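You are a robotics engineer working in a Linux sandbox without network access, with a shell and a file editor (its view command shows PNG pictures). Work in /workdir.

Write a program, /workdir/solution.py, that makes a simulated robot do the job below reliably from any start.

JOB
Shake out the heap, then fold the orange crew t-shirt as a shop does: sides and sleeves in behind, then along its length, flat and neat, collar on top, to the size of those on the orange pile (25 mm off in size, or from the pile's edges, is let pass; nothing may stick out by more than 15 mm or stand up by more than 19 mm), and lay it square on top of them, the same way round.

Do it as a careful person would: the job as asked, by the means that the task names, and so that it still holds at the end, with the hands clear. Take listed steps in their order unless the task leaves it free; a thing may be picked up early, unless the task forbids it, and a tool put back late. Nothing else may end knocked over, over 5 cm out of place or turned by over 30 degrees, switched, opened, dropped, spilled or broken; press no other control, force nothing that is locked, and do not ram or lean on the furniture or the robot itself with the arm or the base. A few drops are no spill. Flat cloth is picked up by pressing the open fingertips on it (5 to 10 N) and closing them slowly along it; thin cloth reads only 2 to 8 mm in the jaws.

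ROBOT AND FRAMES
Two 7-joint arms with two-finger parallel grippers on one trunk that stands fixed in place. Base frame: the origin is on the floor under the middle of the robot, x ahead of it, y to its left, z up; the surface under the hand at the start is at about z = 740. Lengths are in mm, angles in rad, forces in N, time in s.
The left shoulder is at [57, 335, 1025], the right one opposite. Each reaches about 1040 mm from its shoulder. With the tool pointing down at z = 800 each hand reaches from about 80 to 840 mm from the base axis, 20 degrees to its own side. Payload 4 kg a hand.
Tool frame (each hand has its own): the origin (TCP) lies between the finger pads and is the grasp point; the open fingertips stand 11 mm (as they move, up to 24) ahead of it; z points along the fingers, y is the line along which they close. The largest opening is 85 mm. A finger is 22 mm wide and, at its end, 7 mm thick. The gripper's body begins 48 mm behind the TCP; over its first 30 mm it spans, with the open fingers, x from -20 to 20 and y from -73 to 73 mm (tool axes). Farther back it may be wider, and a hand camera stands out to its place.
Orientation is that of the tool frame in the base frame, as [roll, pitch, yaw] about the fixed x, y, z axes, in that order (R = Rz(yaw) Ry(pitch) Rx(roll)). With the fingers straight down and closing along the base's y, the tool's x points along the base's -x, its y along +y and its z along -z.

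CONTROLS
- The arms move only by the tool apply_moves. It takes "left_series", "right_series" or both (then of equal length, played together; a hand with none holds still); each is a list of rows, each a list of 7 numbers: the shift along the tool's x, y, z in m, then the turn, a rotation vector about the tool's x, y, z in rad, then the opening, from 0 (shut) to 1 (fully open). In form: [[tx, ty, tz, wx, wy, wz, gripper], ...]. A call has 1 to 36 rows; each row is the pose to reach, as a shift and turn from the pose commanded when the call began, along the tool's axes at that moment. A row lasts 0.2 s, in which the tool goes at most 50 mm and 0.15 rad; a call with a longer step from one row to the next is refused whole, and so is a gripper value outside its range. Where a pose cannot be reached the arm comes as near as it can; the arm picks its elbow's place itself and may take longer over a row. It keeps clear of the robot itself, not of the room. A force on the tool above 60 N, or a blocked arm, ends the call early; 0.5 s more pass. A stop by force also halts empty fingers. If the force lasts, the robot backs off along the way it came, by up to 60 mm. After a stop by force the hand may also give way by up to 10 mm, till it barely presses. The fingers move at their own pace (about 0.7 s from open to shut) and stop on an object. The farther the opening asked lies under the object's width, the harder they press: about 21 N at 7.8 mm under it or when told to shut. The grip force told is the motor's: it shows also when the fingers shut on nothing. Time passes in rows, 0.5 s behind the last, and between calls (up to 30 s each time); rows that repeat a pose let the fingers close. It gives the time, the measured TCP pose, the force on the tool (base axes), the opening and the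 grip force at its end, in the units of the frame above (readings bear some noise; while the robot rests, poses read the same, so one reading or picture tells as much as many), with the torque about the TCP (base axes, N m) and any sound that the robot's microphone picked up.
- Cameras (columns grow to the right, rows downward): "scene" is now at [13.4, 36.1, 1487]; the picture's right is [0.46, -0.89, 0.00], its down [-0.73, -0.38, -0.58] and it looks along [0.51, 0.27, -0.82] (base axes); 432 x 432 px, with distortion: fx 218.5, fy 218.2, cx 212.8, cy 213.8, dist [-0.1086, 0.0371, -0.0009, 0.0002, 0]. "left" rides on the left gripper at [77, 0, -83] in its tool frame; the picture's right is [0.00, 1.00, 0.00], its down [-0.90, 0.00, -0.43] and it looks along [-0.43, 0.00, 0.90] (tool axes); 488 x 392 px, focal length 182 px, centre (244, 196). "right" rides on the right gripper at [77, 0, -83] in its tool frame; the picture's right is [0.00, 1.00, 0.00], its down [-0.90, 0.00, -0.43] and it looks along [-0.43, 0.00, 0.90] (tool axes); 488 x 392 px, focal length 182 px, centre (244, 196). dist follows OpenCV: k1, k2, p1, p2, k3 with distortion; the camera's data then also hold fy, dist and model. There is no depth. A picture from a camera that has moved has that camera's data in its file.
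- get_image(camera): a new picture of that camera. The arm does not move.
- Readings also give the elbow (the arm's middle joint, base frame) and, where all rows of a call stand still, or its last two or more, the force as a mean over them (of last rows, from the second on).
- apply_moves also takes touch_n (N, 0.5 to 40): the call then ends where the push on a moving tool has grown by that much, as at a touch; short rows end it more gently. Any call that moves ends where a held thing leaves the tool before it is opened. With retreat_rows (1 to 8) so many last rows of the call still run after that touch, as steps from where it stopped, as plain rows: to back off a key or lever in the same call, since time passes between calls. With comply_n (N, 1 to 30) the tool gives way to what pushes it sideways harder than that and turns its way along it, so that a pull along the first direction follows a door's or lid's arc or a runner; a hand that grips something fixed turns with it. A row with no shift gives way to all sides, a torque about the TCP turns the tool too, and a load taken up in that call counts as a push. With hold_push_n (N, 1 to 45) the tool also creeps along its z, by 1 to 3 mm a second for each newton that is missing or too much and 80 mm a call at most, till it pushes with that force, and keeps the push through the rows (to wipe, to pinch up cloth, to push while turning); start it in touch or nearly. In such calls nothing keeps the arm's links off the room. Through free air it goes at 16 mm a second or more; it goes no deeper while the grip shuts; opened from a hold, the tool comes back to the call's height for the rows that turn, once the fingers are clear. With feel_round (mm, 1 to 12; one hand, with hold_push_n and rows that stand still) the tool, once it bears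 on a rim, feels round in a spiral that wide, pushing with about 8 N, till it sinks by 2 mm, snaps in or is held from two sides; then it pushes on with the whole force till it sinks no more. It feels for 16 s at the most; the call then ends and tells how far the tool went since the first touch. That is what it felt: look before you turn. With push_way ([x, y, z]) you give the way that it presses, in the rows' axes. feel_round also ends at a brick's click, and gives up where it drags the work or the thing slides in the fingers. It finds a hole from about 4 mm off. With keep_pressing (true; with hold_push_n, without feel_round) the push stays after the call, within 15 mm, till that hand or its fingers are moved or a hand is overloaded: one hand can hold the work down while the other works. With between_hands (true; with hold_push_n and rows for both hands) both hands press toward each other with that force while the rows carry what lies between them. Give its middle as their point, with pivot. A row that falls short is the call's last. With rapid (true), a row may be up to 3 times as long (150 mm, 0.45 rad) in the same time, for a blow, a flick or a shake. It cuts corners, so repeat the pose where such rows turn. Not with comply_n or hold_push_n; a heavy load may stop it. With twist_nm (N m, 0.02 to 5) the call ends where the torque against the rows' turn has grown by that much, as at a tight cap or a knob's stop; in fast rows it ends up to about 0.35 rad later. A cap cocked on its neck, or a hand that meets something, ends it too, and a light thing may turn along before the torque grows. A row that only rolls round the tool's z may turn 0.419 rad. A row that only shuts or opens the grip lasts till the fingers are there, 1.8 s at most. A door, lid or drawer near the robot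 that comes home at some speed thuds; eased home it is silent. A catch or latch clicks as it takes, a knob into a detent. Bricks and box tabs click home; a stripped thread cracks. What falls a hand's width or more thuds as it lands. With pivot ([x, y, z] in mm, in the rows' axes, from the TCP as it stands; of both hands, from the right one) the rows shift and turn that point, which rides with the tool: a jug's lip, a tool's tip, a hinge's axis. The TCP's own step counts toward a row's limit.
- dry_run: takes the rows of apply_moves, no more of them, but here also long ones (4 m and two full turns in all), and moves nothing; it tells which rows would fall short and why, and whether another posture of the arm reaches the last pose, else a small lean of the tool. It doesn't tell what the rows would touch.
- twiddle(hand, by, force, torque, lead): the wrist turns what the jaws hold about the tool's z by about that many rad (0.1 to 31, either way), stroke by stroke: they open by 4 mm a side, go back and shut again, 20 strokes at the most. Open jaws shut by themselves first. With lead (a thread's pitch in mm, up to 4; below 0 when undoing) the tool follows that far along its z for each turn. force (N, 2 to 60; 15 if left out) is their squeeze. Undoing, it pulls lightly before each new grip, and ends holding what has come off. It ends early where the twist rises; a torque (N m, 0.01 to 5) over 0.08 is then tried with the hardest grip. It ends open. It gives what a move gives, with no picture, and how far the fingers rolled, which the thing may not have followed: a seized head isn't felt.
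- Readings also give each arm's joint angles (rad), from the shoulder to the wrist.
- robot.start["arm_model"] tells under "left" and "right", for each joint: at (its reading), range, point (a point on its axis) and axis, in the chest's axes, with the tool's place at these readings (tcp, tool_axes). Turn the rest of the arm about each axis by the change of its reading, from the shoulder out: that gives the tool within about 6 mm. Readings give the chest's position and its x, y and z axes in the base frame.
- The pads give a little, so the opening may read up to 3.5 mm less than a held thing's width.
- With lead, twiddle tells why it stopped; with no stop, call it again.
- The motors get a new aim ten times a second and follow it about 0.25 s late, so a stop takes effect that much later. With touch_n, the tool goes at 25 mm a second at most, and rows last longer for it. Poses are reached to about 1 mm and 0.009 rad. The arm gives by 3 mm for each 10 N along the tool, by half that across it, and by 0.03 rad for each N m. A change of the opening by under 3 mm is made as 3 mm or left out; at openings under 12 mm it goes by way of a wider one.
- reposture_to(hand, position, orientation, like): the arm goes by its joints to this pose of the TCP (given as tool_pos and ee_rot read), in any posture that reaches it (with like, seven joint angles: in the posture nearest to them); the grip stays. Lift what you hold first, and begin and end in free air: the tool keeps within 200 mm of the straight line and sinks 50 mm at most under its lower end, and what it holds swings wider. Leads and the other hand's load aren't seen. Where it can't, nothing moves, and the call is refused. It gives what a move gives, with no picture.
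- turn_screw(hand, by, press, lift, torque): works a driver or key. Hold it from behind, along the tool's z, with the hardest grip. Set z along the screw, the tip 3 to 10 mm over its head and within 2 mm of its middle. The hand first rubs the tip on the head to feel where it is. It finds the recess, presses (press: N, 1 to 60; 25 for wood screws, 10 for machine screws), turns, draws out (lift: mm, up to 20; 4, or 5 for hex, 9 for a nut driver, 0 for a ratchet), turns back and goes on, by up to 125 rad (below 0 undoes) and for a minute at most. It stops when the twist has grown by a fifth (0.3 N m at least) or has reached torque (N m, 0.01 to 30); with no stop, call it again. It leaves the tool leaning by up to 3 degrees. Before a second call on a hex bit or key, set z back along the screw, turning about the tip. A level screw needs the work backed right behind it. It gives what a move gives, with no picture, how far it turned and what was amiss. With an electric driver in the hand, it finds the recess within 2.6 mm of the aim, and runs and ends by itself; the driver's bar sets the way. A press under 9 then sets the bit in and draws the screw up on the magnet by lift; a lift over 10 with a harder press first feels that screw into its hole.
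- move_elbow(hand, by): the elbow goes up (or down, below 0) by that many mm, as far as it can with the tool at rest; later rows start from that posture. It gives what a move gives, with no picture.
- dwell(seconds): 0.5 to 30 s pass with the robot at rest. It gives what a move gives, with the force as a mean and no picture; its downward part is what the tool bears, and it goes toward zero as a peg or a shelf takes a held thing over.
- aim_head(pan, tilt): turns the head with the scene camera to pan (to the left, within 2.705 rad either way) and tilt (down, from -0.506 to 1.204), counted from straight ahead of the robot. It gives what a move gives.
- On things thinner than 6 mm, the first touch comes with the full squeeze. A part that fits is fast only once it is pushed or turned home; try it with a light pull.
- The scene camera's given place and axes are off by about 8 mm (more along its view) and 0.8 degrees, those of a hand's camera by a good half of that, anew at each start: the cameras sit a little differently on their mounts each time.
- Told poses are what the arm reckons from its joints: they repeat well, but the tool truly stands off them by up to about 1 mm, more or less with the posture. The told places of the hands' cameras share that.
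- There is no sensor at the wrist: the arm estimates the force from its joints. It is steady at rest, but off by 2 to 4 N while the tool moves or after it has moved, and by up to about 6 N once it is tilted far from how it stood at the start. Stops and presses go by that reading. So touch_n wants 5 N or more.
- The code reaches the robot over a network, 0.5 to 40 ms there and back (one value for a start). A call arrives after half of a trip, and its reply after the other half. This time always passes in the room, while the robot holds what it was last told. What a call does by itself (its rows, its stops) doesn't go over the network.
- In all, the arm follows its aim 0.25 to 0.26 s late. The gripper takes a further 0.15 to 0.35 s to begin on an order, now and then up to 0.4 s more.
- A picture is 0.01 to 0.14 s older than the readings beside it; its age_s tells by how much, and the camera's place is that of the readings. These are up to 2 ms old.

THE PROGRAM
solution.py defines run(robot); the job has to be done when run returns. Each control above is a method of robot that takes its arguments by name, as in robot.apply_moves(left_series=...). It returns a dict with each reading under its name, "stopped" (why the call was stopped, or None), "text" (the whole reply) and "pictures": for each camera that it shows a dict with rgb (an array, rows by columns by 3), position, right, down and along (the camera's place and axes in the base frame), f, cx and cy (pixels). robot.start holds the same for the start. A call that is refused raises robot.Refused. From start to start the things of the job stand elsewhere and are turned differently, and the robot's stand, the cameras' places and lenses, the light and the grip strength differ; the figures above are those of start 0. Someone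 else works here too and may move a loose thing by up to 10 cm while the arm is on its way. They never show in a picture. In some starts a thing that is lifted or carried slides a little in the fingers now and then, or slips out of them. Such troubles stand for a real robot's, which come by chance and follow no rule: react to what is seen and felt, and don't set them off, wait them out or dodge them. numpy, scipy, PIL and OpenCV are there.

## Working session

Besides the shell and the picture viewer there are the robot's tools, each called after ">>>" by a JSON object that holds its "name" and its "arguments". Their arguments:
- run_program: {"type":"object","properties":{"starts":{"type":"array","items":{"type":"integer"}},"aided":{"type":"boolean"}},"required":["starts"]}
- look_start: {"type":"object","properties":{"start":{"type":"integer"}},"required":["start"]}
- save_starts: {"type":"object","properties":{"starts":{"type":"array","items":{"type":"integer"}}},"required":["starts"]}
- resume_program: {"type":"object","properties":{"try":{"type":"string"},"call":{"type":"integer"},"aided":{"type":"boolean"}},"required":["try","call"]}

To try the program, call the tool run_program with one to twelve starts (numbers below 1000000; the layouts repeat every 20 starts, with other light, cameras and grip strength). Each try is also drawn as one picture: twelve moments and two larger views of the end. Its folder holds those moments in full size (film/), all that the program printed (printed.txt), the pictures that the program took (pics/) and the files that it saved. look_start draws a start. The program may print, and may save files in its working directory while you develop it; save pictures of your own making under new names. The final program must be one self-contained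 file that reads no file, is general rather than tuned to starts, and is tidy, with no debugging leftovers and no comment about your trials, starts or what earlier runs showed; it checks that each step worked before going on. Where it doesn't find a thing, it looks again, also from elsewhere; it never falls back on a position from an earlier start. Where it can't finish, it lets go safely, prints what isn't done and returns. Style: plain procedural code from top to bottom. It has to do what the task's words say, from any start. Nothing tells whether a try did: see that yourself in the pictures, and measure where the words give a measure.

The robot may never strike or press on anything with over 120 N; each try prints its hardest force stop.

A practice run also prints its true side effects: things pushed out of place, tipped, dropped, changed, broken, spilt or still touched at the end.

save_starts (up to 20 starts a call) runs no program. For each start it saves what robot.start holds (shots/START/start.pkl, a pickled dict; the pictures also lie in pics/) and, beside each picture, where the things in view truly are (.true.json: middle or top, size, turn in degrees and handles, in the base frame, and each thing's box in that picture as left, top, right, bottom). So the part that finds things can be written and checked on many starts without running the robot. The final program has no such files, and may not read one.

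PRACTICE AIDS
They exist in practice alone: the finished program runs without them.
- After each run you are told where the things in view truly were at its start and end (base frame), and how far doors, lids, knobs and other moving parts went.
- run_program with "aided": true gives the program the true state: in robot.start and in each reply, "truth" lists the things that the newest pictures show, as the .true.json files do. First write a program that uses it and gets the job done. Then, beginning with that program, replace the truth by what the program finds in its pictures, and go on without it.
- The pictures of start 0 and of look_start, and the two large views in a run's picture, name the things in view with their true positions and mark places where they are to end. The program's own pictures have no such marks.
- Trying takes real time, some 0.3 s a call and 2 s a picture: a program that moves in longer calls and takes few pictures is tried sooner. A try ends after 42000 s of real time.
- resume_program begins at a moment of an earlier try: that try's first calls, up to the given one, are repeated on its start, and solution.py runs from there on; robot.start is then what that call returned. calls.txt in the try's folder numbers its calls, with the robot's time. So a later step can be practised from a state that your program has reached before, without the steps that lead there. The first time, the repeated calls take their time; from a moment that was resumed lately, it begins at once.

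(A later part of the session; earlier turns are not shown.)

```bash
cd /workdir; ls; wc -l src/*; ls local; ls local/f_3 local/f_3/pics | head -80
```

```text
build.sh
data
exp
lg.sh
loc.sh
local
old
pics
pr.sh
runs
shots
sim
solution.py
src
start0
tools
view
    130 src/a_head.py
    117 src/b_motion.py
    186 src/c_vision.py
    135 src/d_fit.py
    250 src/e_steps.py
    174 src/f_fold.py
     82 src/g_run.py
      0 src/old
     91 src/z_dev.py
   1165 total
f_0
f_1
f_12
f_13
f_2
f_3
f_5
f_6
f_8
f_9
m_0
m_1
m_107
m_108
m_109
m_2
m_3
m_4
m_5
m_6
m_8
local/f_3:
arms.json
end.npy
film.png
frames.pkl
log.txt
pics
printed.txt
tape.json

local/f_3/pics:
000_left.json
000_left.npy
000_left.png
000_right.json
000_right.npy
000_right.png
000_scene.json
000_scene.npy
000_scene.png
004_right.json
004_right.npy
004_right.png
006_right.json
006_right.npy
006_right.png
008_left.json
008_left.npy
008_left.png
009_right.json
009_right.npy
009_right.png
010_scene.json
010_scene.npy
010_scene.png
015_scene.json
015_scene.npy
015_scene.png
017_scene.json
017_scene.npy
017_scene.png
019_scene.json
019_scene.npy
019_scene.png
021_scene.json
021_scene.npy
021_scene.png
025_left.json
025_left.npy
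025_left.png
026_right.json
026_right.npy
026_right.png
030_scene.json
030_scene.npy
030_scene.png
032_scene.json
032_scene.npy
032_scene.png
034_scene.json
034_scene.npy
034_scene.png
038_left.json
038_left.npy
038_left.png
039_right.json
039_right.npy
039_right.png
043_scene.json
043_scene.npy
043_scene.png
045_scene.json
045_scene.npy
045_scene.png
049_right.json
049_right.npy
049_right.png
051_right.json
051_right.npy
051_right.pngwc: src/old: Is a directory
```

```bash
cd /workdir; cat src/a_head.py src/b_motion.py src/c_vision.py
```

```text
"""Shake out the heaped t-shirt, fold it as a shop does and lay it on the pile."""

import cv2
import numpy as np
from scipy.ndimage import gaussian_filter1d
from scipy.spatial import cKDTree
from scipy.spatial.transform import Rotation

HANDS = ("left", "right")
OTHER = {"left": "right", "right": "left"}
SIDE = {"left": 1.0, "right": -1.0}
SHOULDER = {"left": np.array([57.0, 335.0, 1025.0]), "right": np.array([57.0, -335.0, 1025.0])}
HAND_LENGTH = 310.0  # from the wrist to the tool's origin
CAMERA_ON_HAND = np.array([77.0, 0.0, -83.0])
JAWS = 85.0
TABLE = 740.0
TABLE_EDGE = 245.0
UP = np.array([0.0, 0.0, 1.0])

state = {}  # the robot, its last reply, each hand's commanded pose, and the pile


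class Setback(Exception):
    """A step did not work, so that the shirt has to be looked at afresh."""


# ---------------------------------------------------------------- geometry

def unit(vector):
    vector = np.asarray(vector, float)
    return vector / max(np.linalg.norm(vector), 1e-9)


def heading(angle):
    return np.array([np.cos(angle), np.sin(angle)])


def angle_of(vector):
    return float(np.arctan2(vector[1], vector[0]))


def wrapped(angle):
    return (angle + np.pi) % (2 * np.pi) - np.pi


def distance(a, b):
    return float(np.linalg.norm(np.subtract(a, b)))


def at_height(spots, z):
    spots = np.asarray(spots, float)[..., :2]
    return np.concatenate([spots, np.full(spots.shape[:-1] + (1,), z)], -1)


def turned(points, angle):
    c, s = np.cos(angle), np.sin(angle)
    return np.asarray(points, float) @ np.array([[c, s], [-s, c]])


def placed(frame, points):
    """Table places of points given in a flat frame."""
    return turned(points, frame["angle"]) + frame["origin"]


def mirrored(point, line):
    along = unit(line[1] - line[0])
    return 2 * (line[0] + (point - line[0]) @ along * along) - point


def unplaced(frame, points):
    return turned(np.asarray(points, float) - frame["origin"], -frame["angle"])


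def rotation(vector):
    return Rotation.from_rotvec(vector).as_matrix()


def turn_between(first, second):
    return Rotation.from_matrix(first.T @ second).as_rotvec()


def azimuth(hand, point):
    return angle_of(np.asarray(point[:2]) - SHOULDER[hand][:2])


def pointing(yaw, lean=0.0, toward=None):
    """Fingers down with the tool's x at yaw, then leant toward a bearing (by default the yaw)."""
    toward = yaw if toward is None else toward
    upright = rotation(yaw * UP) @ np.diag([1.0, -1.0, -1.0])
    return rotation(lean * np.array([np.sin(toward), -np.cos(toward), 0.0])) @ upright


def tilt_and_yaw(axes):
    """An orientation as the turn that leans it from upright, and its yaw."""
    tilt = unit(np.cross(axes[:, 2], UP)) * np.arccos(np.clip(-axes[2, 2], -1, 1))
    return tilt, angle_of((rotation(-tilt) @ axes)[:, 0])


def wrist_span(hand, point, axes):
    return distance(point - HAND_LENGTH * axes[:, 2], SHOULDER[hand])


def in_air(hand, point, yaw=None):
    """A pose in free air, leaning away from the shoulder as far as the reach asks."""
    point, away = np.asarray(point, float), azimuth(hand, point)
    choices = [pointing(away if yaw is None else yaw, lean, away) for lean in np.arange(0, 1.56, 0.03)]
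    return {"at": point, "axes": min(choices, key=lambda axes: max(wrist_span(hand, point, axes), 630.0))}


def tips_ahead(width):
    """How far the fingertips stand ahead of the tool's origin at an opening."""
    return 11 + 55 * (np.sqrt(1 - (0.652 - (JAWS - width) / 114) ** 2) - 0.758)


def table_axes(hand, spot, yaw=None, least=0.0):
    """An orientation with both fingertips level that reaches the spot, its yaw near the one asked."""
    away = azimuth(hand, spot)
    off = 0.0 if yaw is None else wrapped(2 * (yaw - away)) / 2
    choices = [pointing(away + share * off, lean) for share in np.linspace(1, 0, 11) for lean in np.arange(least, 1.07, 0.02)]
    return min(choices, key=lambda axes: max(wrist_span(hand, tips_on(spot, TABLE, axes)["at"], axes), 712.0))


def within_reach(hand, spots, reach=975.0):
    spots = np.asarray(spots)
    return (np.linalg.norm(spots - SHOULDER[hand][:2], axis=-1) < reach) & (spots[..., 0] > TABLE_EDGE + 5)


def tips_on(spot, z, axes, width=5.0):
    """The pose in which the lowest edge of the fingertips is at height z over the spot."""
    return {"at": at_height(spot, z + 11 * abs(axes[2, 0])) - tips_ahead(width) * axes[:, 2], "axes": axes}


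# ---------------------------------------------------------------- motion

def measured(hand):
    reply = state["reply"]
    return {"at": np.array(reply[hand + "_tool_pos"], float),
            "axes": Rotation.from_euler("xyz", reply[hand + "_ee_rot"]).as_matrix()}


def lag(hand, pose):
    """How far the hand is from a pose, in mm; a radian counts as 150 mm."""
    now = measured(hand)
    return max(distance(now["at"], pose["at"]), 150 * np.linalg.norm(turn_between(now["axes"], pose["axes"])))


def note(reply):
    """Keep a reply; a hand that is not where it was sent goes on from where it is."""
    state["reply"] = reply
    for hand in HANDS:
        if lag(hand, state[hand]) > 8:
            state[hand].update(measured(hand))


def waypoints(legs, speed):
    """Cut legs into rows. A leg names, for either hand, a new place, axes or opening."""
    hands = [hand for hand in HANDS if any(hand in leg for leg in legs)]
    rows = {hand: [dict(state[hand])] for hand in hands}
    for leg in legs:
        starts = {hand: rows[hand][-1] for hand in hands}
        ends = {hand: {**starts[hand], **leg.get(hand, {})} for hand in hands}
        turns = {hand: turn_between(starts[hand]["axes"], ends[hand]["axes"]) for hand in hands}
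        way = max(distance(starts[hand]["at"], ends[hand]["at"]) for hand in hands)
        turn = max(np.linalg.norm(turns[hand]) for hand in hands)
        count = int(np.ceil(max(leg.get("rows", 1), way / (0.2 * leg.get("speed", speed)), turn / 0.3)))
        for hand in hands:
            start, end = starts[hand], ends[hand]
            rows[hand] += [{"at": start["at"] + share * (end["at"] - start["at"]),
                            "axes": start["axes"] @ rotation(share * turns[hand]),
                            "open": start["open"] + share * (end["open"] - start["open"])}
                           for share in np.arange(1, count + 1) / count]
    return {hand: rows[hand][1:] for hand in hands}


def play(rows, **options):
    """Send one call's rows."""
    series = {}
    for hand, poses in rows.items():
        at, axes = state[hand]["at"], state[hand]["axes"]
        series[hand + "_series"] = [[*(axes.T @ (pose["at"] - at) / 1000).tolist(),
                                     *turn_between(axes, pose["axes"]).tolist(),
                                     float(np.clip(pose["open"] / JAWS, 0, 1))] for pose in poses]
    try:
        reply = state["robot"].apply_moves(**series, **options)
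    except state["robot"].Refused as refusal:  # DEV
        log("REFUSED", refusal)  # DEV
        reply, options = state["robot"].dwell(seconds=0.5), {}  # DEV
    except state["robot"].Refused:
        reply, options = state["robot"].dwell(seconds=0.5), {}
    for hand, poses in rows.items():
        state[hand] = dict(poses[-1])
    note(reply)
    trace(rows, reply)  # DEV
    if reply["stopped"] or not options.get("rapid"):
        for hand in rows:
            state[hand].update(measured(hand))
    if reply["stopped"] and "touch_n" not in options:
        raise Setback("a move was stopped: %s" % reply["stopped"])


def move(*legs, speed=450.0):
    """Run legs in calls of a few seconds each, and make sure that the hands arrive."""
    rows = waypoints(legs, speed)
    count = len(next(iter(rows.values())))
    for part in np.array_split(np.arange(count), int(np.ceil(count / 15))):
        play({hand: [poses[row] for row in part] for hand, poses in rows.items()}, rapid=True)
        goals = {hand: poses[part[-1]] for hand, poses in rows.items()}
        if max(lag(hand, goals[hand]) for hand in goals) > 10:
            play({hand: poses[:36] for hand, poses in waypoints([goals, {}], 250.0).items()}, rapid=True)
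        if max(lag(hand, goals[hand]) for hand in goals) > 40:
            raise Setback("a hand could not get to its place")


def repose(hand, pose):
    """Take the arm to a pose by its joints, with the elbow up and the wrist untwisted."""
    easy = [-SIDE[hand] * azimuth(hand, pose["at"]), 0.3, 0.0, 1.3, 0.0, 1.1, 0.0]
    try:
        note(state["robot"].reposture_to(hand=hand, position=pose["at"].tolist(), like=easy,
                                         orientation=Rotation.from_matrix(pose["axes"]).as_euler("xyz").tolist()))
    except state["robot"].Refused as refusal:  # DEV
        log("REFUSED", refusal)  # DEV
    except state["robot"].Refused:
        pass
    state[hand].update(measured(hand))
    log("repose", hand, state["reply"][hand + "_joint angles"], state[hand]["at"])  # DEV


def untwist(hand):
    """Bring back an arm that has wound itself toward the end of a joint's range."""
    joints = state["reply"][hand + "_joint angles"]
    if abs(joints[2]) > 1.3 or abs(joints[4]) > 1.7:
        repose(hand, state[hand])


def shifted(hands, shift):
    return {hand: {"at": state[hand]["at"] + shift} for hand in hands}


def holds(hand):
    return state[hand]["open"] == 0 and state["reply"][hand + "_gripper_width"] > 1.0


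def carry(hands, *legs, speed=450.0):
    """Move, and make sure that these hands still hold the cloth."""
    move(*legs, speed=speed)
    if not all(holds(hand) for hand in hands):
        raise Setback("the cloth slipped from the fingers")


# ---------------------------------------------------------------- pictures

CELL = 3.0
GRID = np.stack(np.meshgrid(np.arange(150, 1050, CELL), np.arange(-620, 840, CELL), indexing="ij"), -1)
ORANGE = 0.19


def snap(camera):
    """A picture, with how orange each pixel is and which pixels the hand's open fingers leave free."""
    reply = state["robot"].get_image(camera=camera)
    trace_truth(camera, reply)  # DEV
    picture = prepared(reply["pictures"][camera], camera)
    return {**picture, **state["head"]} if camera == "scene" else picture


def prepared(picture, camera):
    colour = cv2.GaussianBlur(picture["rgb"].astype(np.float32), (0, 0), 0.6)
    rows, columns = np.indices(colour.shape[:2])
    below, aside = rows - picture["cy"], np.abs(columns - picture["cx"])
    free = (below < 22 + 0.4 * np.maximum(aside - 115, 0)) | ((aside < 48) & (below < 105)) | (camera == "scene")
    return {**picture, "free": free.astype(np.float32), "shade": np.log(colour[..., 0] + 10),
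            "orange": (colour[..., 0] - colour[..., 2]) / (colour.sum(-1) + 20)}


def pixels(picture, points):
    """Columns and rows at which points appear; off the picture for those that do not."""
    ray = np.asarray(points, float) - picture["position"]
    depth = np.maximum(ray @ picture["along"], 1.0)
    x, y = ray @ picture["right"] / depth, ray @ picture["down"] / depth
    r2 = x * x + y * y
    k1, k2, p1, p2, k3 = picture["dist"] if picture.get("dist") is not None else np.zeros(5)
    gain = 1 + k1 * r2 + k2 * r2 ** 2 + k3 * r2 ** 3
    column = picture["cx"] + picture["f"] * (x * gain + 2 * p1 * x * y + p2 * (r2 + 2 * x * x))
    row = picture["cy"] + picture.get("fy", picture["f"]) * (y * gain + p1 * (r2 + 2 * y * y) + 2 * p2 * x * y)
    return [np.where((depth < 20) | (r2 > 3.5), -9, value).astype(np.float32) for value in (column, row)]


def orange_at(pictures, points):
    """How orange a grid of points looks in the first picture that shows each; zero where none does."""
    orange = np.zeros(points.shape[:2], np.float32)
    for picture in reversed(pictures):
        place = pixels(picture, points)
        shown = cv2.remap(picture["free"], *place, cv2.INTER_LINEAR) > 0.99
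        orange = np.where(shown, cv2.remap(picture["orange"], *place, cv2.INTER_LINEAR), orange)
    return orange


def patches(orange, places, smallest):
    """The orange patches of a grid: outline, area, middle and the places of the lettering on each."""
    cell = distance(places[0, 0], places[0, 1])
    level = max(ORANGE, 0.5 * np.median(orange[orange > ORANGE])) if np.any(orange > ORANGE) else ORANGE
    mask = cv2.morphologyEx((orange > level).astype(np.uint8), cv2.MORPH_OPEN, np.ones((3, 3), np.uint8))
    found = []
    for contour in cv2.findContours(mask, cv2.RETR_EXTERNAL, cv2.CHAIN_APPROX_NONE)[0]:
        filled = cv2.fillPoly(np.zeros_like(mask), [contour], 1)
        if filled.sum() * cell ** 2 > smallest:
            inner = cv2.erode(filled, np.ones((9, 9), np.uint8)) > 0
            pale = inner & (orange < 0.8 * np.median(orange[filled > 0]))
            found.append({"outline": places[contour[:, 0, 1], contour[:, 0, 0]], "area": filled.sum() * cell ** 2,
                          "middle": places[filled > 0].mean(0), "lettering": places[pale]})
    return found


def shirt_in(pictures, z=TABLE + 4):
    """The shirt as it lies on the table, told apart from the pile."""
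    orange = orange_at(pictures, at_height(GRID, z))
    orange[np.all(np.abs(unplaced(state["pile"], GRID)) < state["pile"]["size"] / 2 + [35, 25], -1)] = 0
    found = [patch for patch in patches(orange, GRID, 4000) if patch["outline"][:, 1].max() > state["pile"]["origin"][1] + 100]
    if not found:
        raise Setback("the shirt is not to be seen on the table")
    return max(found, key=lambda patch: patch["area"])


def hanging_in(picture, below, across):
    """The cloth that hangs in the upright plane through a point, as (offset along across, height)."""
    places = np.stack(np.meshgrid(np.arange(-520, 520, 4.0), np.arange(TABLE - 120, below[2] + 40, 4.0), indexing="ij"), -1)
    points = at_height(below, 0) + places[..., :1] * at_height(across, 0) + places[..., 1:] * UP
    orange = orange_at([picture], points)
    ray = points - picture["position"]
    for z in (TABLE, state["pile"]["top"]):
        behind = picture["position"][:2] + ray[..., :2] * (z - picture["position"][2]) / np.minimum(ray[..., 2:], -1)
        orange[np.all(np.abs(unplaced(state["pile"], behind)) < state["pile"]["size"] / 2 + 32, -1)] = 0
    found = [patch for patch in patches(orange, places, 9000) if patch["outline"][:, 1].max() > below[2] - 300]
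    if not found:
        raise Setback("no cloth hangs from the hands")
    return max(found, key=lambda patch: patch["area"])


def rectangle_of(outline):
    """The frame of an oblong patch: its middle, the bearing of its long side and its size."""
    corners = cv2.boxPoints(cv2.minAreaRect(outline.astype(np.float32))).astype(float)
    long_side = max(corners[1] - corners[0], corners[2] - corners[1], key=np.linalg.norm)
    frame = {"origin": corners.mean(0), "angle": wrapped(2 * angle_of(long_side)) / 2}
    for _ in range(3):
        local = unplaced(frame, outline)
        half = np.ptp(local, axis=0) / 2
        sides = [np.polyfit(*local[(np.abs(local[:, 0]) < 0.7 * half[0]) & (s * local[:, 1] > 0)].T, 1) for s in (-1, 1)]
        frame = {"origin": placed(frame, [(local[:, 0].min() + local[:, 0].max()) / 2, (sides[0][1] + sides[1][1]) / 2]),
                 "angle": frame["angle"] + (sides[0][0] + sides[1][0]) / 2}
    return {**frame, "size": np.array([2 * half[0], sides[1][1] - sides[0][1]])}


def tip_of(outline, direction, inset):
    """A place to pinch, just inside the outline's farthest point in a direction."""
    tip = outline[np.argmax(outline @ direction)]
    near = outline[np.linalg.norm(outline - tip, axis=1) < 50]
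    return tip - inset * unit(unit(tip - near.mean(0)) + 0.5 * np.asarray(direction))


def behind_arms(picture, points):
    """Which of these points an arm may hide from the head's camera."""
    links = []
    for hand in HANDS:
        pose = measured(hand)
        joints = [SHOULDER[hand], state["reply"][hand + "_elbow"],
                  *(pose["at"] + pose["axes"] @ point for point in ([0, 0, -HAND_LENGTH], [40, 0, -170], [25, 0, -70]))]
        links += [np.linspace(first, second, 14) for first, second in zip(joints, joints[1:])]
    arms, rays = np.vstack(links) - picture["position"], points - picture["position"]
    along = rays @ arms.T / np.linalg.norm(rays, axis=1, keepdims=True)
    return ((arms ** 2).sum(1) - along ** 2).min(1) < 66 ** 2


def edge_gaps(picture, points, normals, z, reach):
    """How far out along each normal the cloth's edge lies from each point; NaN where none shows."""
    steps = np.arange(-reach, reach + 1, 2.0)
    orange = orange_at([picture], at_height(points[:, None] + steps[:, None] * normals[:, None], z))
    level = 0.5 * np.median(orange[orange > ORANGE]) if np.any(orange > ORANGE) else ORANGE
    ends = (orange[:, :-1] > level) & (orange[:, 1:] <= level)
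    last = ends.shape[1] - 1 - ends[:, ::-1].argmax(1)
    inside, outside = (orange[np.arange(len(points)), last + step] for step in (0, 1))
    shown = ends.any(1) & ~behind_arms(picture, at_height(points + steps[last, None] * normals, z))
    return np.where(shown, steps[last] + 2 * (inside - level) / np.maximum(inside - outside, 1e-6), np.nan)


def edge_near(picture, ends, outward, z):
    """The ends of the straight edge that runs near a line, though arms hide parts of it; None if none shows."""
    shares = np.linspace(0.04, 0.96, 40)
    gaps = edge_gaps(picture, ends[0] + shares[:, None] * (ends[1] - ends[0]), np.tile(outward, (len(shares), 1)), z, 60)
    shares, gaps = shares[np.isfinite(gaps)], gaps[np.isfinite(gaps)]
    if len(gaps) < 12:
        return None
    levels = gaps - np.arange(-50, 51, 2)[:, None] * shares
    agree = np.exp(-0.5 * ((levels[:, :, None] - levels[:, None]) / 4) ** 2)
    on = agree[np.unravel_index(agree.sum(-1).argmax(), levels.shape)] > 0.2
    log("edge", on.sum(), shares[on].min(), shares[on].max(), np.polyval(np.polyfit(shares[on], gaps[on], 1), [0, 1]))  # DEV
    if on.sum() < 12 or np.ptp(shares[on]) < 0.4:
        return None
    return ends + np.polyval(np.polyfit(shares[on], gaps[on], 1), [[0], [1]]) * outward


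def adjust_head_camera(shirt):
    """Correct the head camera's place, so that it sees the shirt's outline where the hand's camera does."""
    picture = snap("scene")
    rim, normals = resample(shirt["outline"], 10)
    gaps = edge_gaps(picture, rim, normals, TABLE + 4, 36)
    rim, normals, gaps = (values[np.isfinite(gaps)] for values in (rim, normals, gaps))
    rays = at_height(rim + gaps[:, None] * normals, TABLE + 4) - picture["position"]

    def misses(change):
        place, ways = picture["position"] + 8 * change[:3], rays @ rotation(0.012 * change[3:]).T
        hits = place + ways * (TABLE + 4 - place[2]) / ways[:, 2:]
        return ((hits[:, :2] - rim) * normals).sum(1)

    effects = np.stack([misses(step) - misses(np.zeros(6)) for step in np.eye(6)], 1)
    change = np.zeros(6)
    for width in (20, 12, 8, 6, 4, 4, 3, 3):
        weighted = effects.T / (1 + (misses(change) / width) ** 2) ** 2
        change -= np.linalg.solve(weighted @ effects + 30 * np.eye(6), weighted @ misses(change) + 30 * change)
    log("head", change, len(gaps), np.mean(np.abs(misses(change)) < 3))  # DEV
    state["head"] = {"position": picture["position"] + 8 * change[:3],
                     **{axis: rotation(0.012 * change[3:]) @ picture[axis] for axis in ("right", "down", "along")}}


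def faint_line(picture, frame, start, along, across, reach, marks):
    """How far across from a start a faint line on the cloth lies; marks pairs offsets from it with their brightness."""
    offsets, lengths = np.arange(-reach - 10, reach + 11.0), np.linspace(0, 1, 45)
    responses = []
    for slope in np.arange(-14, 15, 2):
        local = start + lengths[:, None, None] * (along + slope * np.array(across)) + offsets[:, None] * across
        shade = cv2.remap(picture["shade"], *pixels(picture, at_height(placed(frame, local), TABLE + 8)), cv2.INTER_LINEAR)
        response = sum(weight * np.roll(gaussian_filter1d(shade, 1.5, axis=1), -offset, axis=1) for offset, weight in marks)
        responses.append(np.sort(response, axis=0)[8:-8].mean(0)[10:-10])
    log("faint", np.max(responses) * 100, np.max(responses) / np.std(responses))  # DEV
    return np.max(responses, axis=0).argmax() - reach
```

```bash
cd /workdir; cat src/d_fit.py src/e_steps.py
```

```text
# ---------------------------------------------------------------- the shirt's pattern

# Half the outline of the shirt lying flat, as (across from the middle, up from the hem).
HALF_PATTERN = np.array([(0, 656), (25, 657), (50, 662), (75, 673), (140, 641), (210, 616), (371, 515),
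                         (298, 391), (250, 398), (243, 0), (0, 0)], float)
PATTERN = np.vstack([HALF_PATTERN[::-1], HALF_PATTERN[1:-1] * [-1, 1]])
HALF_WIDTH, LENGTH, LETTERING = 243.0, 673.0, 457.0


def resample(polygon, step, smooth=7.0):
    """Evenly spaced points round a closed polygon, and their outward normals."""
    closed = np.vstack([polygon, polygon[:1]]).astype(float)
    along = np.r_[0, np.cumsum(np.linalg.norm(np.diff(closed, axis=0), axis=1))]
    marks = np.linspace(0, along[-1], max(int(along[-1] / step), 8), endpoint=False)
    points = np.stack([np.interp(marks, along, closed[:, k]) for k in (0, 1)], 1)
    tangent = gaussian_filter1d(points, smooth / step, axis=0, order=1, mode="wrap")
    normals = np.sign(cv2.contourArea(points.astype(np.float32), True)) * tangent[:, ::-1] * [1, -1]
    return points, normals / (np.linalg.norm(normals, axis=1, keepdims=True) + 1e-9)


EDGE, EDGE_NORMALS = resample(PATTERN, 10)
EDGE_WEIGHT = np.where(EDGE[:, 1] < 380, 0.55, np.where(np.abs(EDGE[:, 0]) < 90, 2.0, 1.2))


def settle(fit, rim, normals):
    """Slide and turn the pattern onto a rim, noting how well each point of its edge is met."""
    fit, tree = dict(fit), cKDTree(np.hstack([rim, 22 * normals]))
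    for width in (24, 18, 14, 12, 10, 10, 10):
        points = placed(fit, EDGE)
        far, i = tree.query(np.hstack([points, 22 * turned(EDGE_NORMALS, fit["angle"])]))
        fit["met"] = np.exp(-0.5 * (far / width) ** 2)
        weight = fit["met"] + 1e-6
        middle = weight @ points / weight.sum()
        arm = points - middle
        rows = np.c_[normals[i], (arm[:, 0] * normals[i, 1] - arm[:, 1] * normals[i, 0]) / 200]
        gap = ((rim[i] - points) * normals[i]).sum(1)
        step = np.linalg.solve(rows.T @ (rows * weight[:, None]) + 0.3 * np.eye(3), rows.T @ (gap * weight))
        fit["origin"] = turned(fit["origin"] - middle, step[2] / 200) + middle + step[:2]
        fit["angle"] += step[2] / 200
    return fit


def depth_in(polygon, points):
    """How far each point lies inside the polygon; below zero outside."""
    polygon = np.asarray(polygon, np.float32)
    return np.array([cv2.pointPolygonTest(polygon, (float(x), float(y)), True) for x, y in points])


def filling(outline, step):
    low = outline.min(0)
    mask = np.zeros(((outline.max(0) - low) / step).astype(int) + 2, np.uint8)
    cv2.fillPoly(mask, [np.round((outline - low) / step).astype(np.int32)[:, ::-1]], 1)
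    return np.argwhere(mask) * step + low


def best_spot(shirt, frame, hand, direction, margin, reach=1005.0):
    """The place that the hand reaches, a margin inside the outline, that lies farthest in a direction of the frame."""
    places = filling(shirt["outline"], CELL)
    places = places[(cKDTree(shirt["outline"]).query(places)[0] > margin) & within_reach(hand, places, reach)]
    if not len(places):
        raise Setback("the shirt is out of reach")
    local = unplaced(frame, places)
    return local[np.argmax(local @ direction)]


def fit_pattern(shirt):
    """The pose of the pattern that explains most of the outline of a partly open shirt."""
    rim, normals = resample(shirt["outline"], 4)
    guesses = []
    for angle in np.arange(0, 2 * np.pi, 0.07):
        i, j = np.nonzero(turned(EDGE_NORMALS, angle) @ normals[::2].T > 0.94)
        cells = np.round((rim[::2][j] - turned(EDGE - [0, LETTERING], angle)[i]) / 12).astype(int)
        low = cells.min(0)
        votes = np.zeros(cells.max(0) - low + 1, np.float32)
        np.add.at(votes, tuple((cells - low).T), EDGE_WEIGHT[i])
        votes = cv2.GaussianBlur(votes, (0, 0), 0.9)
        best = np.unravel_index(votes.argmax(), votes.shape)
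        guesses.append((votes.max(), angle, (best + low) * 12.0 - turned([0, LETTERING], angle)))
    inner = filling(shirt["outline"], 15)
    fits = []
    for _, angle, origin in sorted(guesses, key=lambda guess: -guess[0])[:36]:
        fit = settle({"angle": angle, "origin": origin}, rim, normals)
        spill = np.mean(depth_in(PATTERN, unplaced(fit, inner)) < -15)
        in_band = np.all(np.abs(unplaced(fit, shirt["lettering"]) - [0, LETTERING]) < [110, 40], axis=1)
        fit["ink"] = in_band.sum() * CELL ** 2
        fit["score"] = 10 * fit["met"] @ EDGE_WEIGHT - 2500 * spill + min(fit["ink"] / 8, 150)
        fits.append(fit)
    return max(fits, key=lambda fit: fit["score"])


def anchored(frame, shirt, direction, level):
    """The frame, tied to the part of the outline that lies beyond a level in one of its directions."""
    rim, normals = resample(unplaced(frame, shirt["outline"]), 8)
    part = rim @ direction > level
    return {**frame, "rim": rim[part], "normals": normals[part]}


def follow(frame, picture):
    """Where an anchored frame has slid to, as the head's camera sees it, and what share of its rim is in place."""
    rim, normals = placed(frame, frame["rim"]), turned(frame["normals"], frame["angle"])
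    gaps, middle = edge_gaps(picture, rim, normals, TABLE + 5, 44), rim.mean(0)
    effects = np.c_[normals, (turned(rim - middle, np.pi / 2) * normals).sum(1) / 200]
    step = np.zeros(3)
    for width in (25, 16, 11, 8, 6, 6):
        weight = np.nan_to_num(1 / (1 + ((gaps - effects @ step) / width) ** 2) ** 2)
        step = np.linalg.solve(effects.T * weight @ effects + np.diag([1.5, 1.5, 25]), effects.T * weight @ np.nan_to_num(gaps))
    in_view = max(np.sum(~behind_arms(picture, at_height(rim, TABLE))), 20)
    log("follow", step, weight.sum(), in_view, len(rim))  # DEV
    return {**frame, "origin": turned(frame["origin"] - middle, step[2] / 200) + middle + step[:2],
            "angle": frame["angle"] + step[2] / 200, "in place": weight.sum() / in_view}


def share_met(fit, across, up):
    """How well the shirt follows the pattern's edge within a range across and a range up."""
    part = (EDGE[:, 0] >= min(across)) & (EDGE[:, 0] <= max(across)) & (EDGE[:, 1] >= up[0]) & (EDGE[:, 1] <= up[1])
    return float(fit["met"][part].mean())


def edge_line(local, side, up):
    """Slope and offset of the outline's left (side 1) or right (-1) edge within a range up."""
    levels = np.linspace(*up, 12)
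    bands = [side * local[np.abs(local[:, 1] - level) < 8, 0] for level in levels]
    if not all(len(band) for band in bands):
        raise Setback("the shirt has lost its shape")
    return np.polyfit(levels, [side * band.max() for band in bands], 1)


def edge_at(local, across, sense):
    """How far up (sense 1) or down (-1) the outline reaches at a place across."""
    near = local[np.abs(local[:, 0] - across) < 12, 1]
    if not len(near):
        raise Setback("the shirt has lost its shape")
    return sense * np.max(sense * near)


# ---------------------------------------------------------------- handling cloth

LAYER = 2.0
PARKED = {"left": (480, 660, 1150), "right": (420, -340, 1200)}


def camera_over(hand, spot, z, yaw=None, lean=0.42):
    """The pose, with open jaws, that puts the hand's camera at a height over a spot."""
    axes = pointing(azimuth(hand, spot) if yaw is None else yaw, lean)
    return {"at": at_height(spot, z) - axes @ CAMERA_ON_HAND, "axes": axes, "open": JAWS}


def picture_from_above(spot):
    """The right hand's picture of what lies at a spot; always taken alike, so that the camera's errors cancel."""
    poses = {"right": camera_over("right", spot - [30, 0], 1230, 0.0, 0.15)}
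    if spot[1] > 0:
        poses["left"] = {**in_air("left", PARKED["left"]), "open": JAWS}
    move(poses, {}, speed=650.0)
    return snap("right")


def look():
    """Take the empty hands up, and find the shirt with their cameras."""
    poses = {"left": camera_over("left", (345, 380), 1400, 0.0, 0.41), "right": camera_over("right", (400, 60), 1300, 0.7)}
    poses = {hand: poses[hand] for hand in HANDS if not holds(hand)}
    move(poses, {}, speed=650.0)
    pictures = [snap(hand) for hand in poses]
    shirt = {**shirt_in(pictures), "picture": pictures[0]}
    if shirt["area"] > 165000 and not state["head"]:
        adjust_head_camera(shirt)
    for hand in poses:
        untwist(hand)
    return shirt


def pressing(hand, spot, level, axes, width, force):
    """The pose in which fingertips that have just been set down at a level press with about a force."""
    excess = state["reply"][hand + "_wrist_force"][2] - force
    return tips_on(spot, max(level + np.clip(excess / 3.3, -3.0, 10.0), TABLE + 1.0) - 1.0, axes, width)


def press_and_shut(spots, axes, width, layers, force):
    """Set the open fingertips on the cloth, close them along it and lift a little."""
    level = TABLE + LAYER * layers - 2.5
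    above = {hand: {**tips_on(spots[hand], level + 70, axes[hand], width), "open": width} for hand in spots}
    above.update({hand: in_air(hand, PARKED[hand]) for hand in HANDS if hand not in spots and not holds(hand)})
    move(above, {}, {**{hand: tips_on(spots[hand], level, axes[hand], width) for hand in spots}, "speed": 200.0}, speed=650.0)
    down = {hand: pressing(hand, spots[hand], level, axes[hand], width / 2, force)["at"] for hand in spots}
    move({hand: {"at": down[hand] - 3 * np.cross(axes[hand][:, 1], UP), "open": 0.6 * width} for hand in spots},
         {hand: {"at": down[hand], "open": 0.0} for hand in spots})
    move({"rows": 3}, shifted(spots, 25 * UP))


def pinch(spots, axes, inward, width, layers=2, force=8.0, tilt=0.0, thickness=(1.0, JAWS)):
    """Pinch the cloth at a spot for each hand, till it has a thickness in the jaws.

    With too little a hand tries again harder and farther in, with too much more lightly.
    With a tilt, the outer finger stands lower than the inner one, and scoops up the edge.
    """
    closing = {hand: axes[hand][:, 1] * np.sign(axes[hand][:2, 1] @ (inward - spots[hand])) for hand in spots}
    axes = {hand: rotation(tilt * np.cross(closing[hand], UP)) @ axes[hand] for hand in spots}
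    wanting, effort = list(spots), 0
    for attempt in (1, 2, 3):
        again = {hand: spots[hand] + 8 * max(effort, 0) * unit(inward - spots[hand]) for hand in wanting}
        log("pinch", again, width * 1.22 ** effort)  # DEV
        press_and_shut(again, axes, min(width * 1.22 ** effort, JAWS), layers, force + 2 * effort)
        got = {hand: state["reply"][hand + "_gripper_width"] for hand in spots}
        wanting = [hand for hand in spots if not thickness[0] < got[hand] < thickness[1]]
        if not wanting or attempt == 3:
            break
        if any(holds(hand) for hand in wanting):
            spread_out(wanting, TABLE + LAYER * layers, width, 40)
        effort += 1 if got[wanting[0]] <= thickness[0] else -1
    if not all(holds(hand) for hand in spots):
        let_go(list(spots))
        raise Setback("the fingers closed on nothing")


def let_go(hands, away=(0.0, 0.0), width=40.0):
    """Open the jaws where they are, and take them up clear of the cloth."""
    move({hand: {"open": width} for hand in hands}, shifted(hands, at_height(away, 4)), shifted(hands, at_height(away, 100)), speed=300.0)


def spread_out(hands, level, width=52.0, rise=100):
    """Let go by opening the fingertips while they press, which draws the pinched cloth flat again."""
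    spots = {hand: fingertips(hand)[:2] for hand in hands}
    move({hand: tips_on(spots[hand], level, state[hand]["axes"]) for hand in hands}, speed=150.0)
    down = {hand: pressing(hand, spots[hand], level, state[hand]["axes"], width / 2, 6.0) for hand in hands}
    move(down, {hand: {"open": width} for hand in hands}, {hand: {"at": down[hand]["at"] + rise * UP} for hand in hands}, speed=300.0)


def shake(hands, times):
    carry(hands, *[shifted(hands, -110 * UP), shifted(hands, 0 * UP)] * times, {"rows": 2}, speed=600.0)


def abreast(middle, z, span, bearing):
    """Both hands in the air, span apart, across a bearing."""
    poses = {hand: in_air(hand, at_height(middle + SIDE[hand] * span / 2 * heading(bearing + np.pi / 2), z + 20), bearing + state["yaws"][hand])
             for hand in HANDS}
    return {hand: {**pose, "at": pose["at"] - 20 * UP - tips_ahead(5) * pose["axes"][:, 2]} for hand, pose in poses.items()}


def fingertips(hand):
    return state[hand]["at"] + tips_ahead(5) * state[hand]["axes"][:, 2]


def hands_apart():
    return distance(fingertips("left"), fingertips("right"))


# ---------------------------------------------------------------- shaking out

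HANGING_HEIGHT = 1545.0
# For each hand: where it lets the shirt hang, the way it then draws it, and where the other hand waits.
DRAWING = {"left": ((590, 100), 1.6, (480, -260)), "right": ((450, 255), -0.42, (520, 640))}


def take_lowest_point(hand):
    """Hang and shake the shirt from one hand, trail it onto the table, and pinch its end with the other.

    Gives the length of cloth between the hands.
    """
    other = OTHER[hand]
    spot, bearing, aside = DRAWING[hand]
    spot, way = np.array(spot, float), heading(bearing)
    legs = [shifted([hand], 80 * UP), {hand: in_air(hand, at_height(spot, 1150)), other: in_air(other, at_height(aside, 1080))}]
    if holds(other):
        legs += [{other: {"open": JAWS}}]
    carry([hand], *legs, {hand: in_air(hand, at_height(spot, HANGING_HEIGHT))}, speed=600.0)
    for arm in HANDS:
        untwist(arm)
    shake([hand], 2)
    picture = snap("scene")
    across = heading(angle_of(spot - picture["position"][:2]) + np.pi / 2)
    length = np.clip(HANGING_HEIGHT - hanging_in(picture, state[hand]["at"], across)["outline"][:, 1].min(), 380, 740)
    log("hang", hand, length)  # DEV
    for again in (False, True):
        trail = [{hand: in_air(hand, at_height(spot + gone * way, TABLE + length - sunk))} for gone, sunk in ((50, 5), (200, 80), (420, 175))]
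        trail[-1][other] = camera_over(other, spot + 185 * way - 110 * heading(azimuth(other, spot)), 1140)
        back = [{other: in_air(other, at_height(aside, 1080))}, {hand: in_air(hand, at_height(spot, TABLE + length + 150)), "rows": 7}]
        carry([hand], *back * again, *trail, {}, speed=400.0)
        tip = tip_of(shirt_in([snap(other)])["outline"], -way, 18)
        trailing = distance(tip, fingertips(hand)[:2])
        length = fingertips(hand)[2] - TABLE + 0.65 * trailing
        log("trail", trailing, length)  # DEV
        if trailing > 130:
            break
        length -= 70
    if not within_reach(other, tip) or trailing < 100:
        raise Setback("the end of the shirt is out of reach")
    axes = table_axes(other, tip, bearing)
    if other == "left":  # turned about, so that its wrist has room to turn with the shirt later
        move({other: {"axes": pointing(1.2)}}, speed=650.0)
        axes = table_axes(other, tip, bearing - 0.25) @ rotation(np.pi * UP)
    state["yaws"][other] = np.pi / 2 if other == "left" else 0.0
    pinch({other: tip}, {other: axes}, tip + 100 * way, 50.0)
    return length


def raise_between(slack, taut):
    """Lift the shirt between both hands, stretch it from a slack span till it pulls, and shake it.

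    Gives the span, and how far the shirt hangs down.
    """
    middle, z = np.array([540.0, 340.0]), 1430.0
    carry(HANDS, shifted(HANDS, 70 * UP), abreast(middle, 1130, min(slack, hands_apart() + 100), 0.0),
          abreast(middle, z, slack, 0.0), {}, speed=550.0)
    play(waypoints([abreast(middle, z, taut, 0.0)], 50.0), touch_n=6.0)
    span = hands_apart() - 14 * bool(state["reply"]["stopped"])
    log("span", slack, taut, span)  # DEV
    wide, low = abreast(middle, z, span, 0.0), abreast(middle, z - 110, span, 0.0)
    carry(HANDS, wide, low, wide, low, wide, {"rows": 2}, speed=600.0)
    return span, z - hanging_in(snap("scene"), at_height(middle, z), np.array([0.0, 1.0]))["outline"][:, 1].min()


def lay_down(span, depth):
    """Lower the hanging shirt till it touches and draw it out flat, turning so that its collar comes near.

    The left hand lets go; the right one holds on, just above the pile's height.
    """
    anchor, reach = np.array([376.0, 595.0]), min(depth, 430)
    course = [(-50, depth + 35, -0.2), (-35, depth - 10, -0.24), (55, depth - 40, -0.43),
              (0.5 * reach, 0.55 * depth, -0.66), (reach - 110, 125, -0.68), (reach, 62, -0.68)]
    legs = [abreast(anchor + gone * heading(bearing) - 138 * heading(bearing + np.pi / 2), TABLE + height, span, bearing)
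            for gone, height, bearing in course]
    corner = legs[-1]["left"]["at"][:2] + tips_ahead(5) * legs[-1]["left"]["axes"][:2, 2]
    legs[-1]["left"] = tips_on(corner, TABLE + 25, table_axes("left", corner, state["yaws"]["left"] - 0.68))
    carry(HANDS, {**legs[0], "rows": 7}, {"rows": 2})
    peek("lay")  # DEV
    carry(HANDS, *legs[1:-1], {**legs[-1], "speed": 250.0}, speed=350.0)
    spread_out(["left"], TABLE + 5)


def lay_from_far_ends(hand):
    """From a hold at any point, find far ends of the shirt by hanging it, and lay it out between two of them."""
    for _ in range(3):
        length = take_lowest_point(hand)
        hand = OTHER[hand]
        if length > 610:
            break
    span, depth = raise_between(min(length - 60, 650), min(length + 110, 720))
    log("depth", depth)  # DEV
    lay_down(span, np.clip(depth, 300, 620))


def take_with(hand, spot, inward):
    other = OTHER[hand]
    move({other: in_air(other, PARKED[other]), hand: in_air(hand, at_height(spot, 1000))}, speed=650.0)
    pinch({hand: spot}, {hand: table_axes(hand, spot, angle_of(spot - inward))}, inward, 50.0, layers=3)
    state["yaws"][hand] = 0.0


def take_anywhere(shirt, bearing=None):
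    """Pinch the outline where it lies toward a bearing, or else where it sticks out farthest."""
    rim = np.array([point for point in shirt["outline"] if any(within_reach(hand, point) for hand in HANDS)])
    if not len(rim):
        raise Setback("the shirt is out of reach")
    rays = rim - shirt["middle"]
    lengths = np.linalg.norm(rays, axis=1)
    best = np.argmax(lengths if bearing is None else rays @ heading(bearing) / lengths)
    spot = tip_of(rim[np.linalg.norm(rim - rim[best], axis=1) < 60], unit(rays[best]), 20)
    take_with("right" if distance(spot, SHOULDER["right"][:2]) < 880 else "left", spot, shirt["middle"])


def lies_on_diagonal(shirt, fit):
    """Whether the shirt lies flat and face down, but for one corner of the hem that is folded over its back."""
    if fit["score"] < 850 or fit["ink"] > 300 or abs(wrapped(fit["angle"] - np.pi / 2 - 0.08)) > 0.25 or not holds("right"):
        return False
    crease = edge_line(unplaced(fit, shirt["outline"]), -1, (120, 380))
    log("crease", crease, np.polyval(crease, 247), unplaced(fit, fingertips("right")[:2]))  # DEV
    return abs(np.polyval(crease, 247)) < 45 and abs(crease[0] + 1.04) < 0.25


def shake_out():
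    """Open the shirt out until it lies on its diagonal; gives it and the pattern's place."""
    while True:
        held = [hand for hand in HANDS if holds(hand)]
        if held:
            lay_from_far_ends(held[0])
        shirt = look()
        fit = fit_pattern(shirt)
        log_fit(fit, shirt)  # DEV
        if lies_on_diagonal(shirt, fit) or held and MOCK:
            return shirt, fit
        check_time()
        if not holds("right"):
            state["tries"] += 1
            take_anywhere(shirt, None if shirt["area"] < 100000 else np.pi + 0.9 * (-1) ** state["tries"])
```

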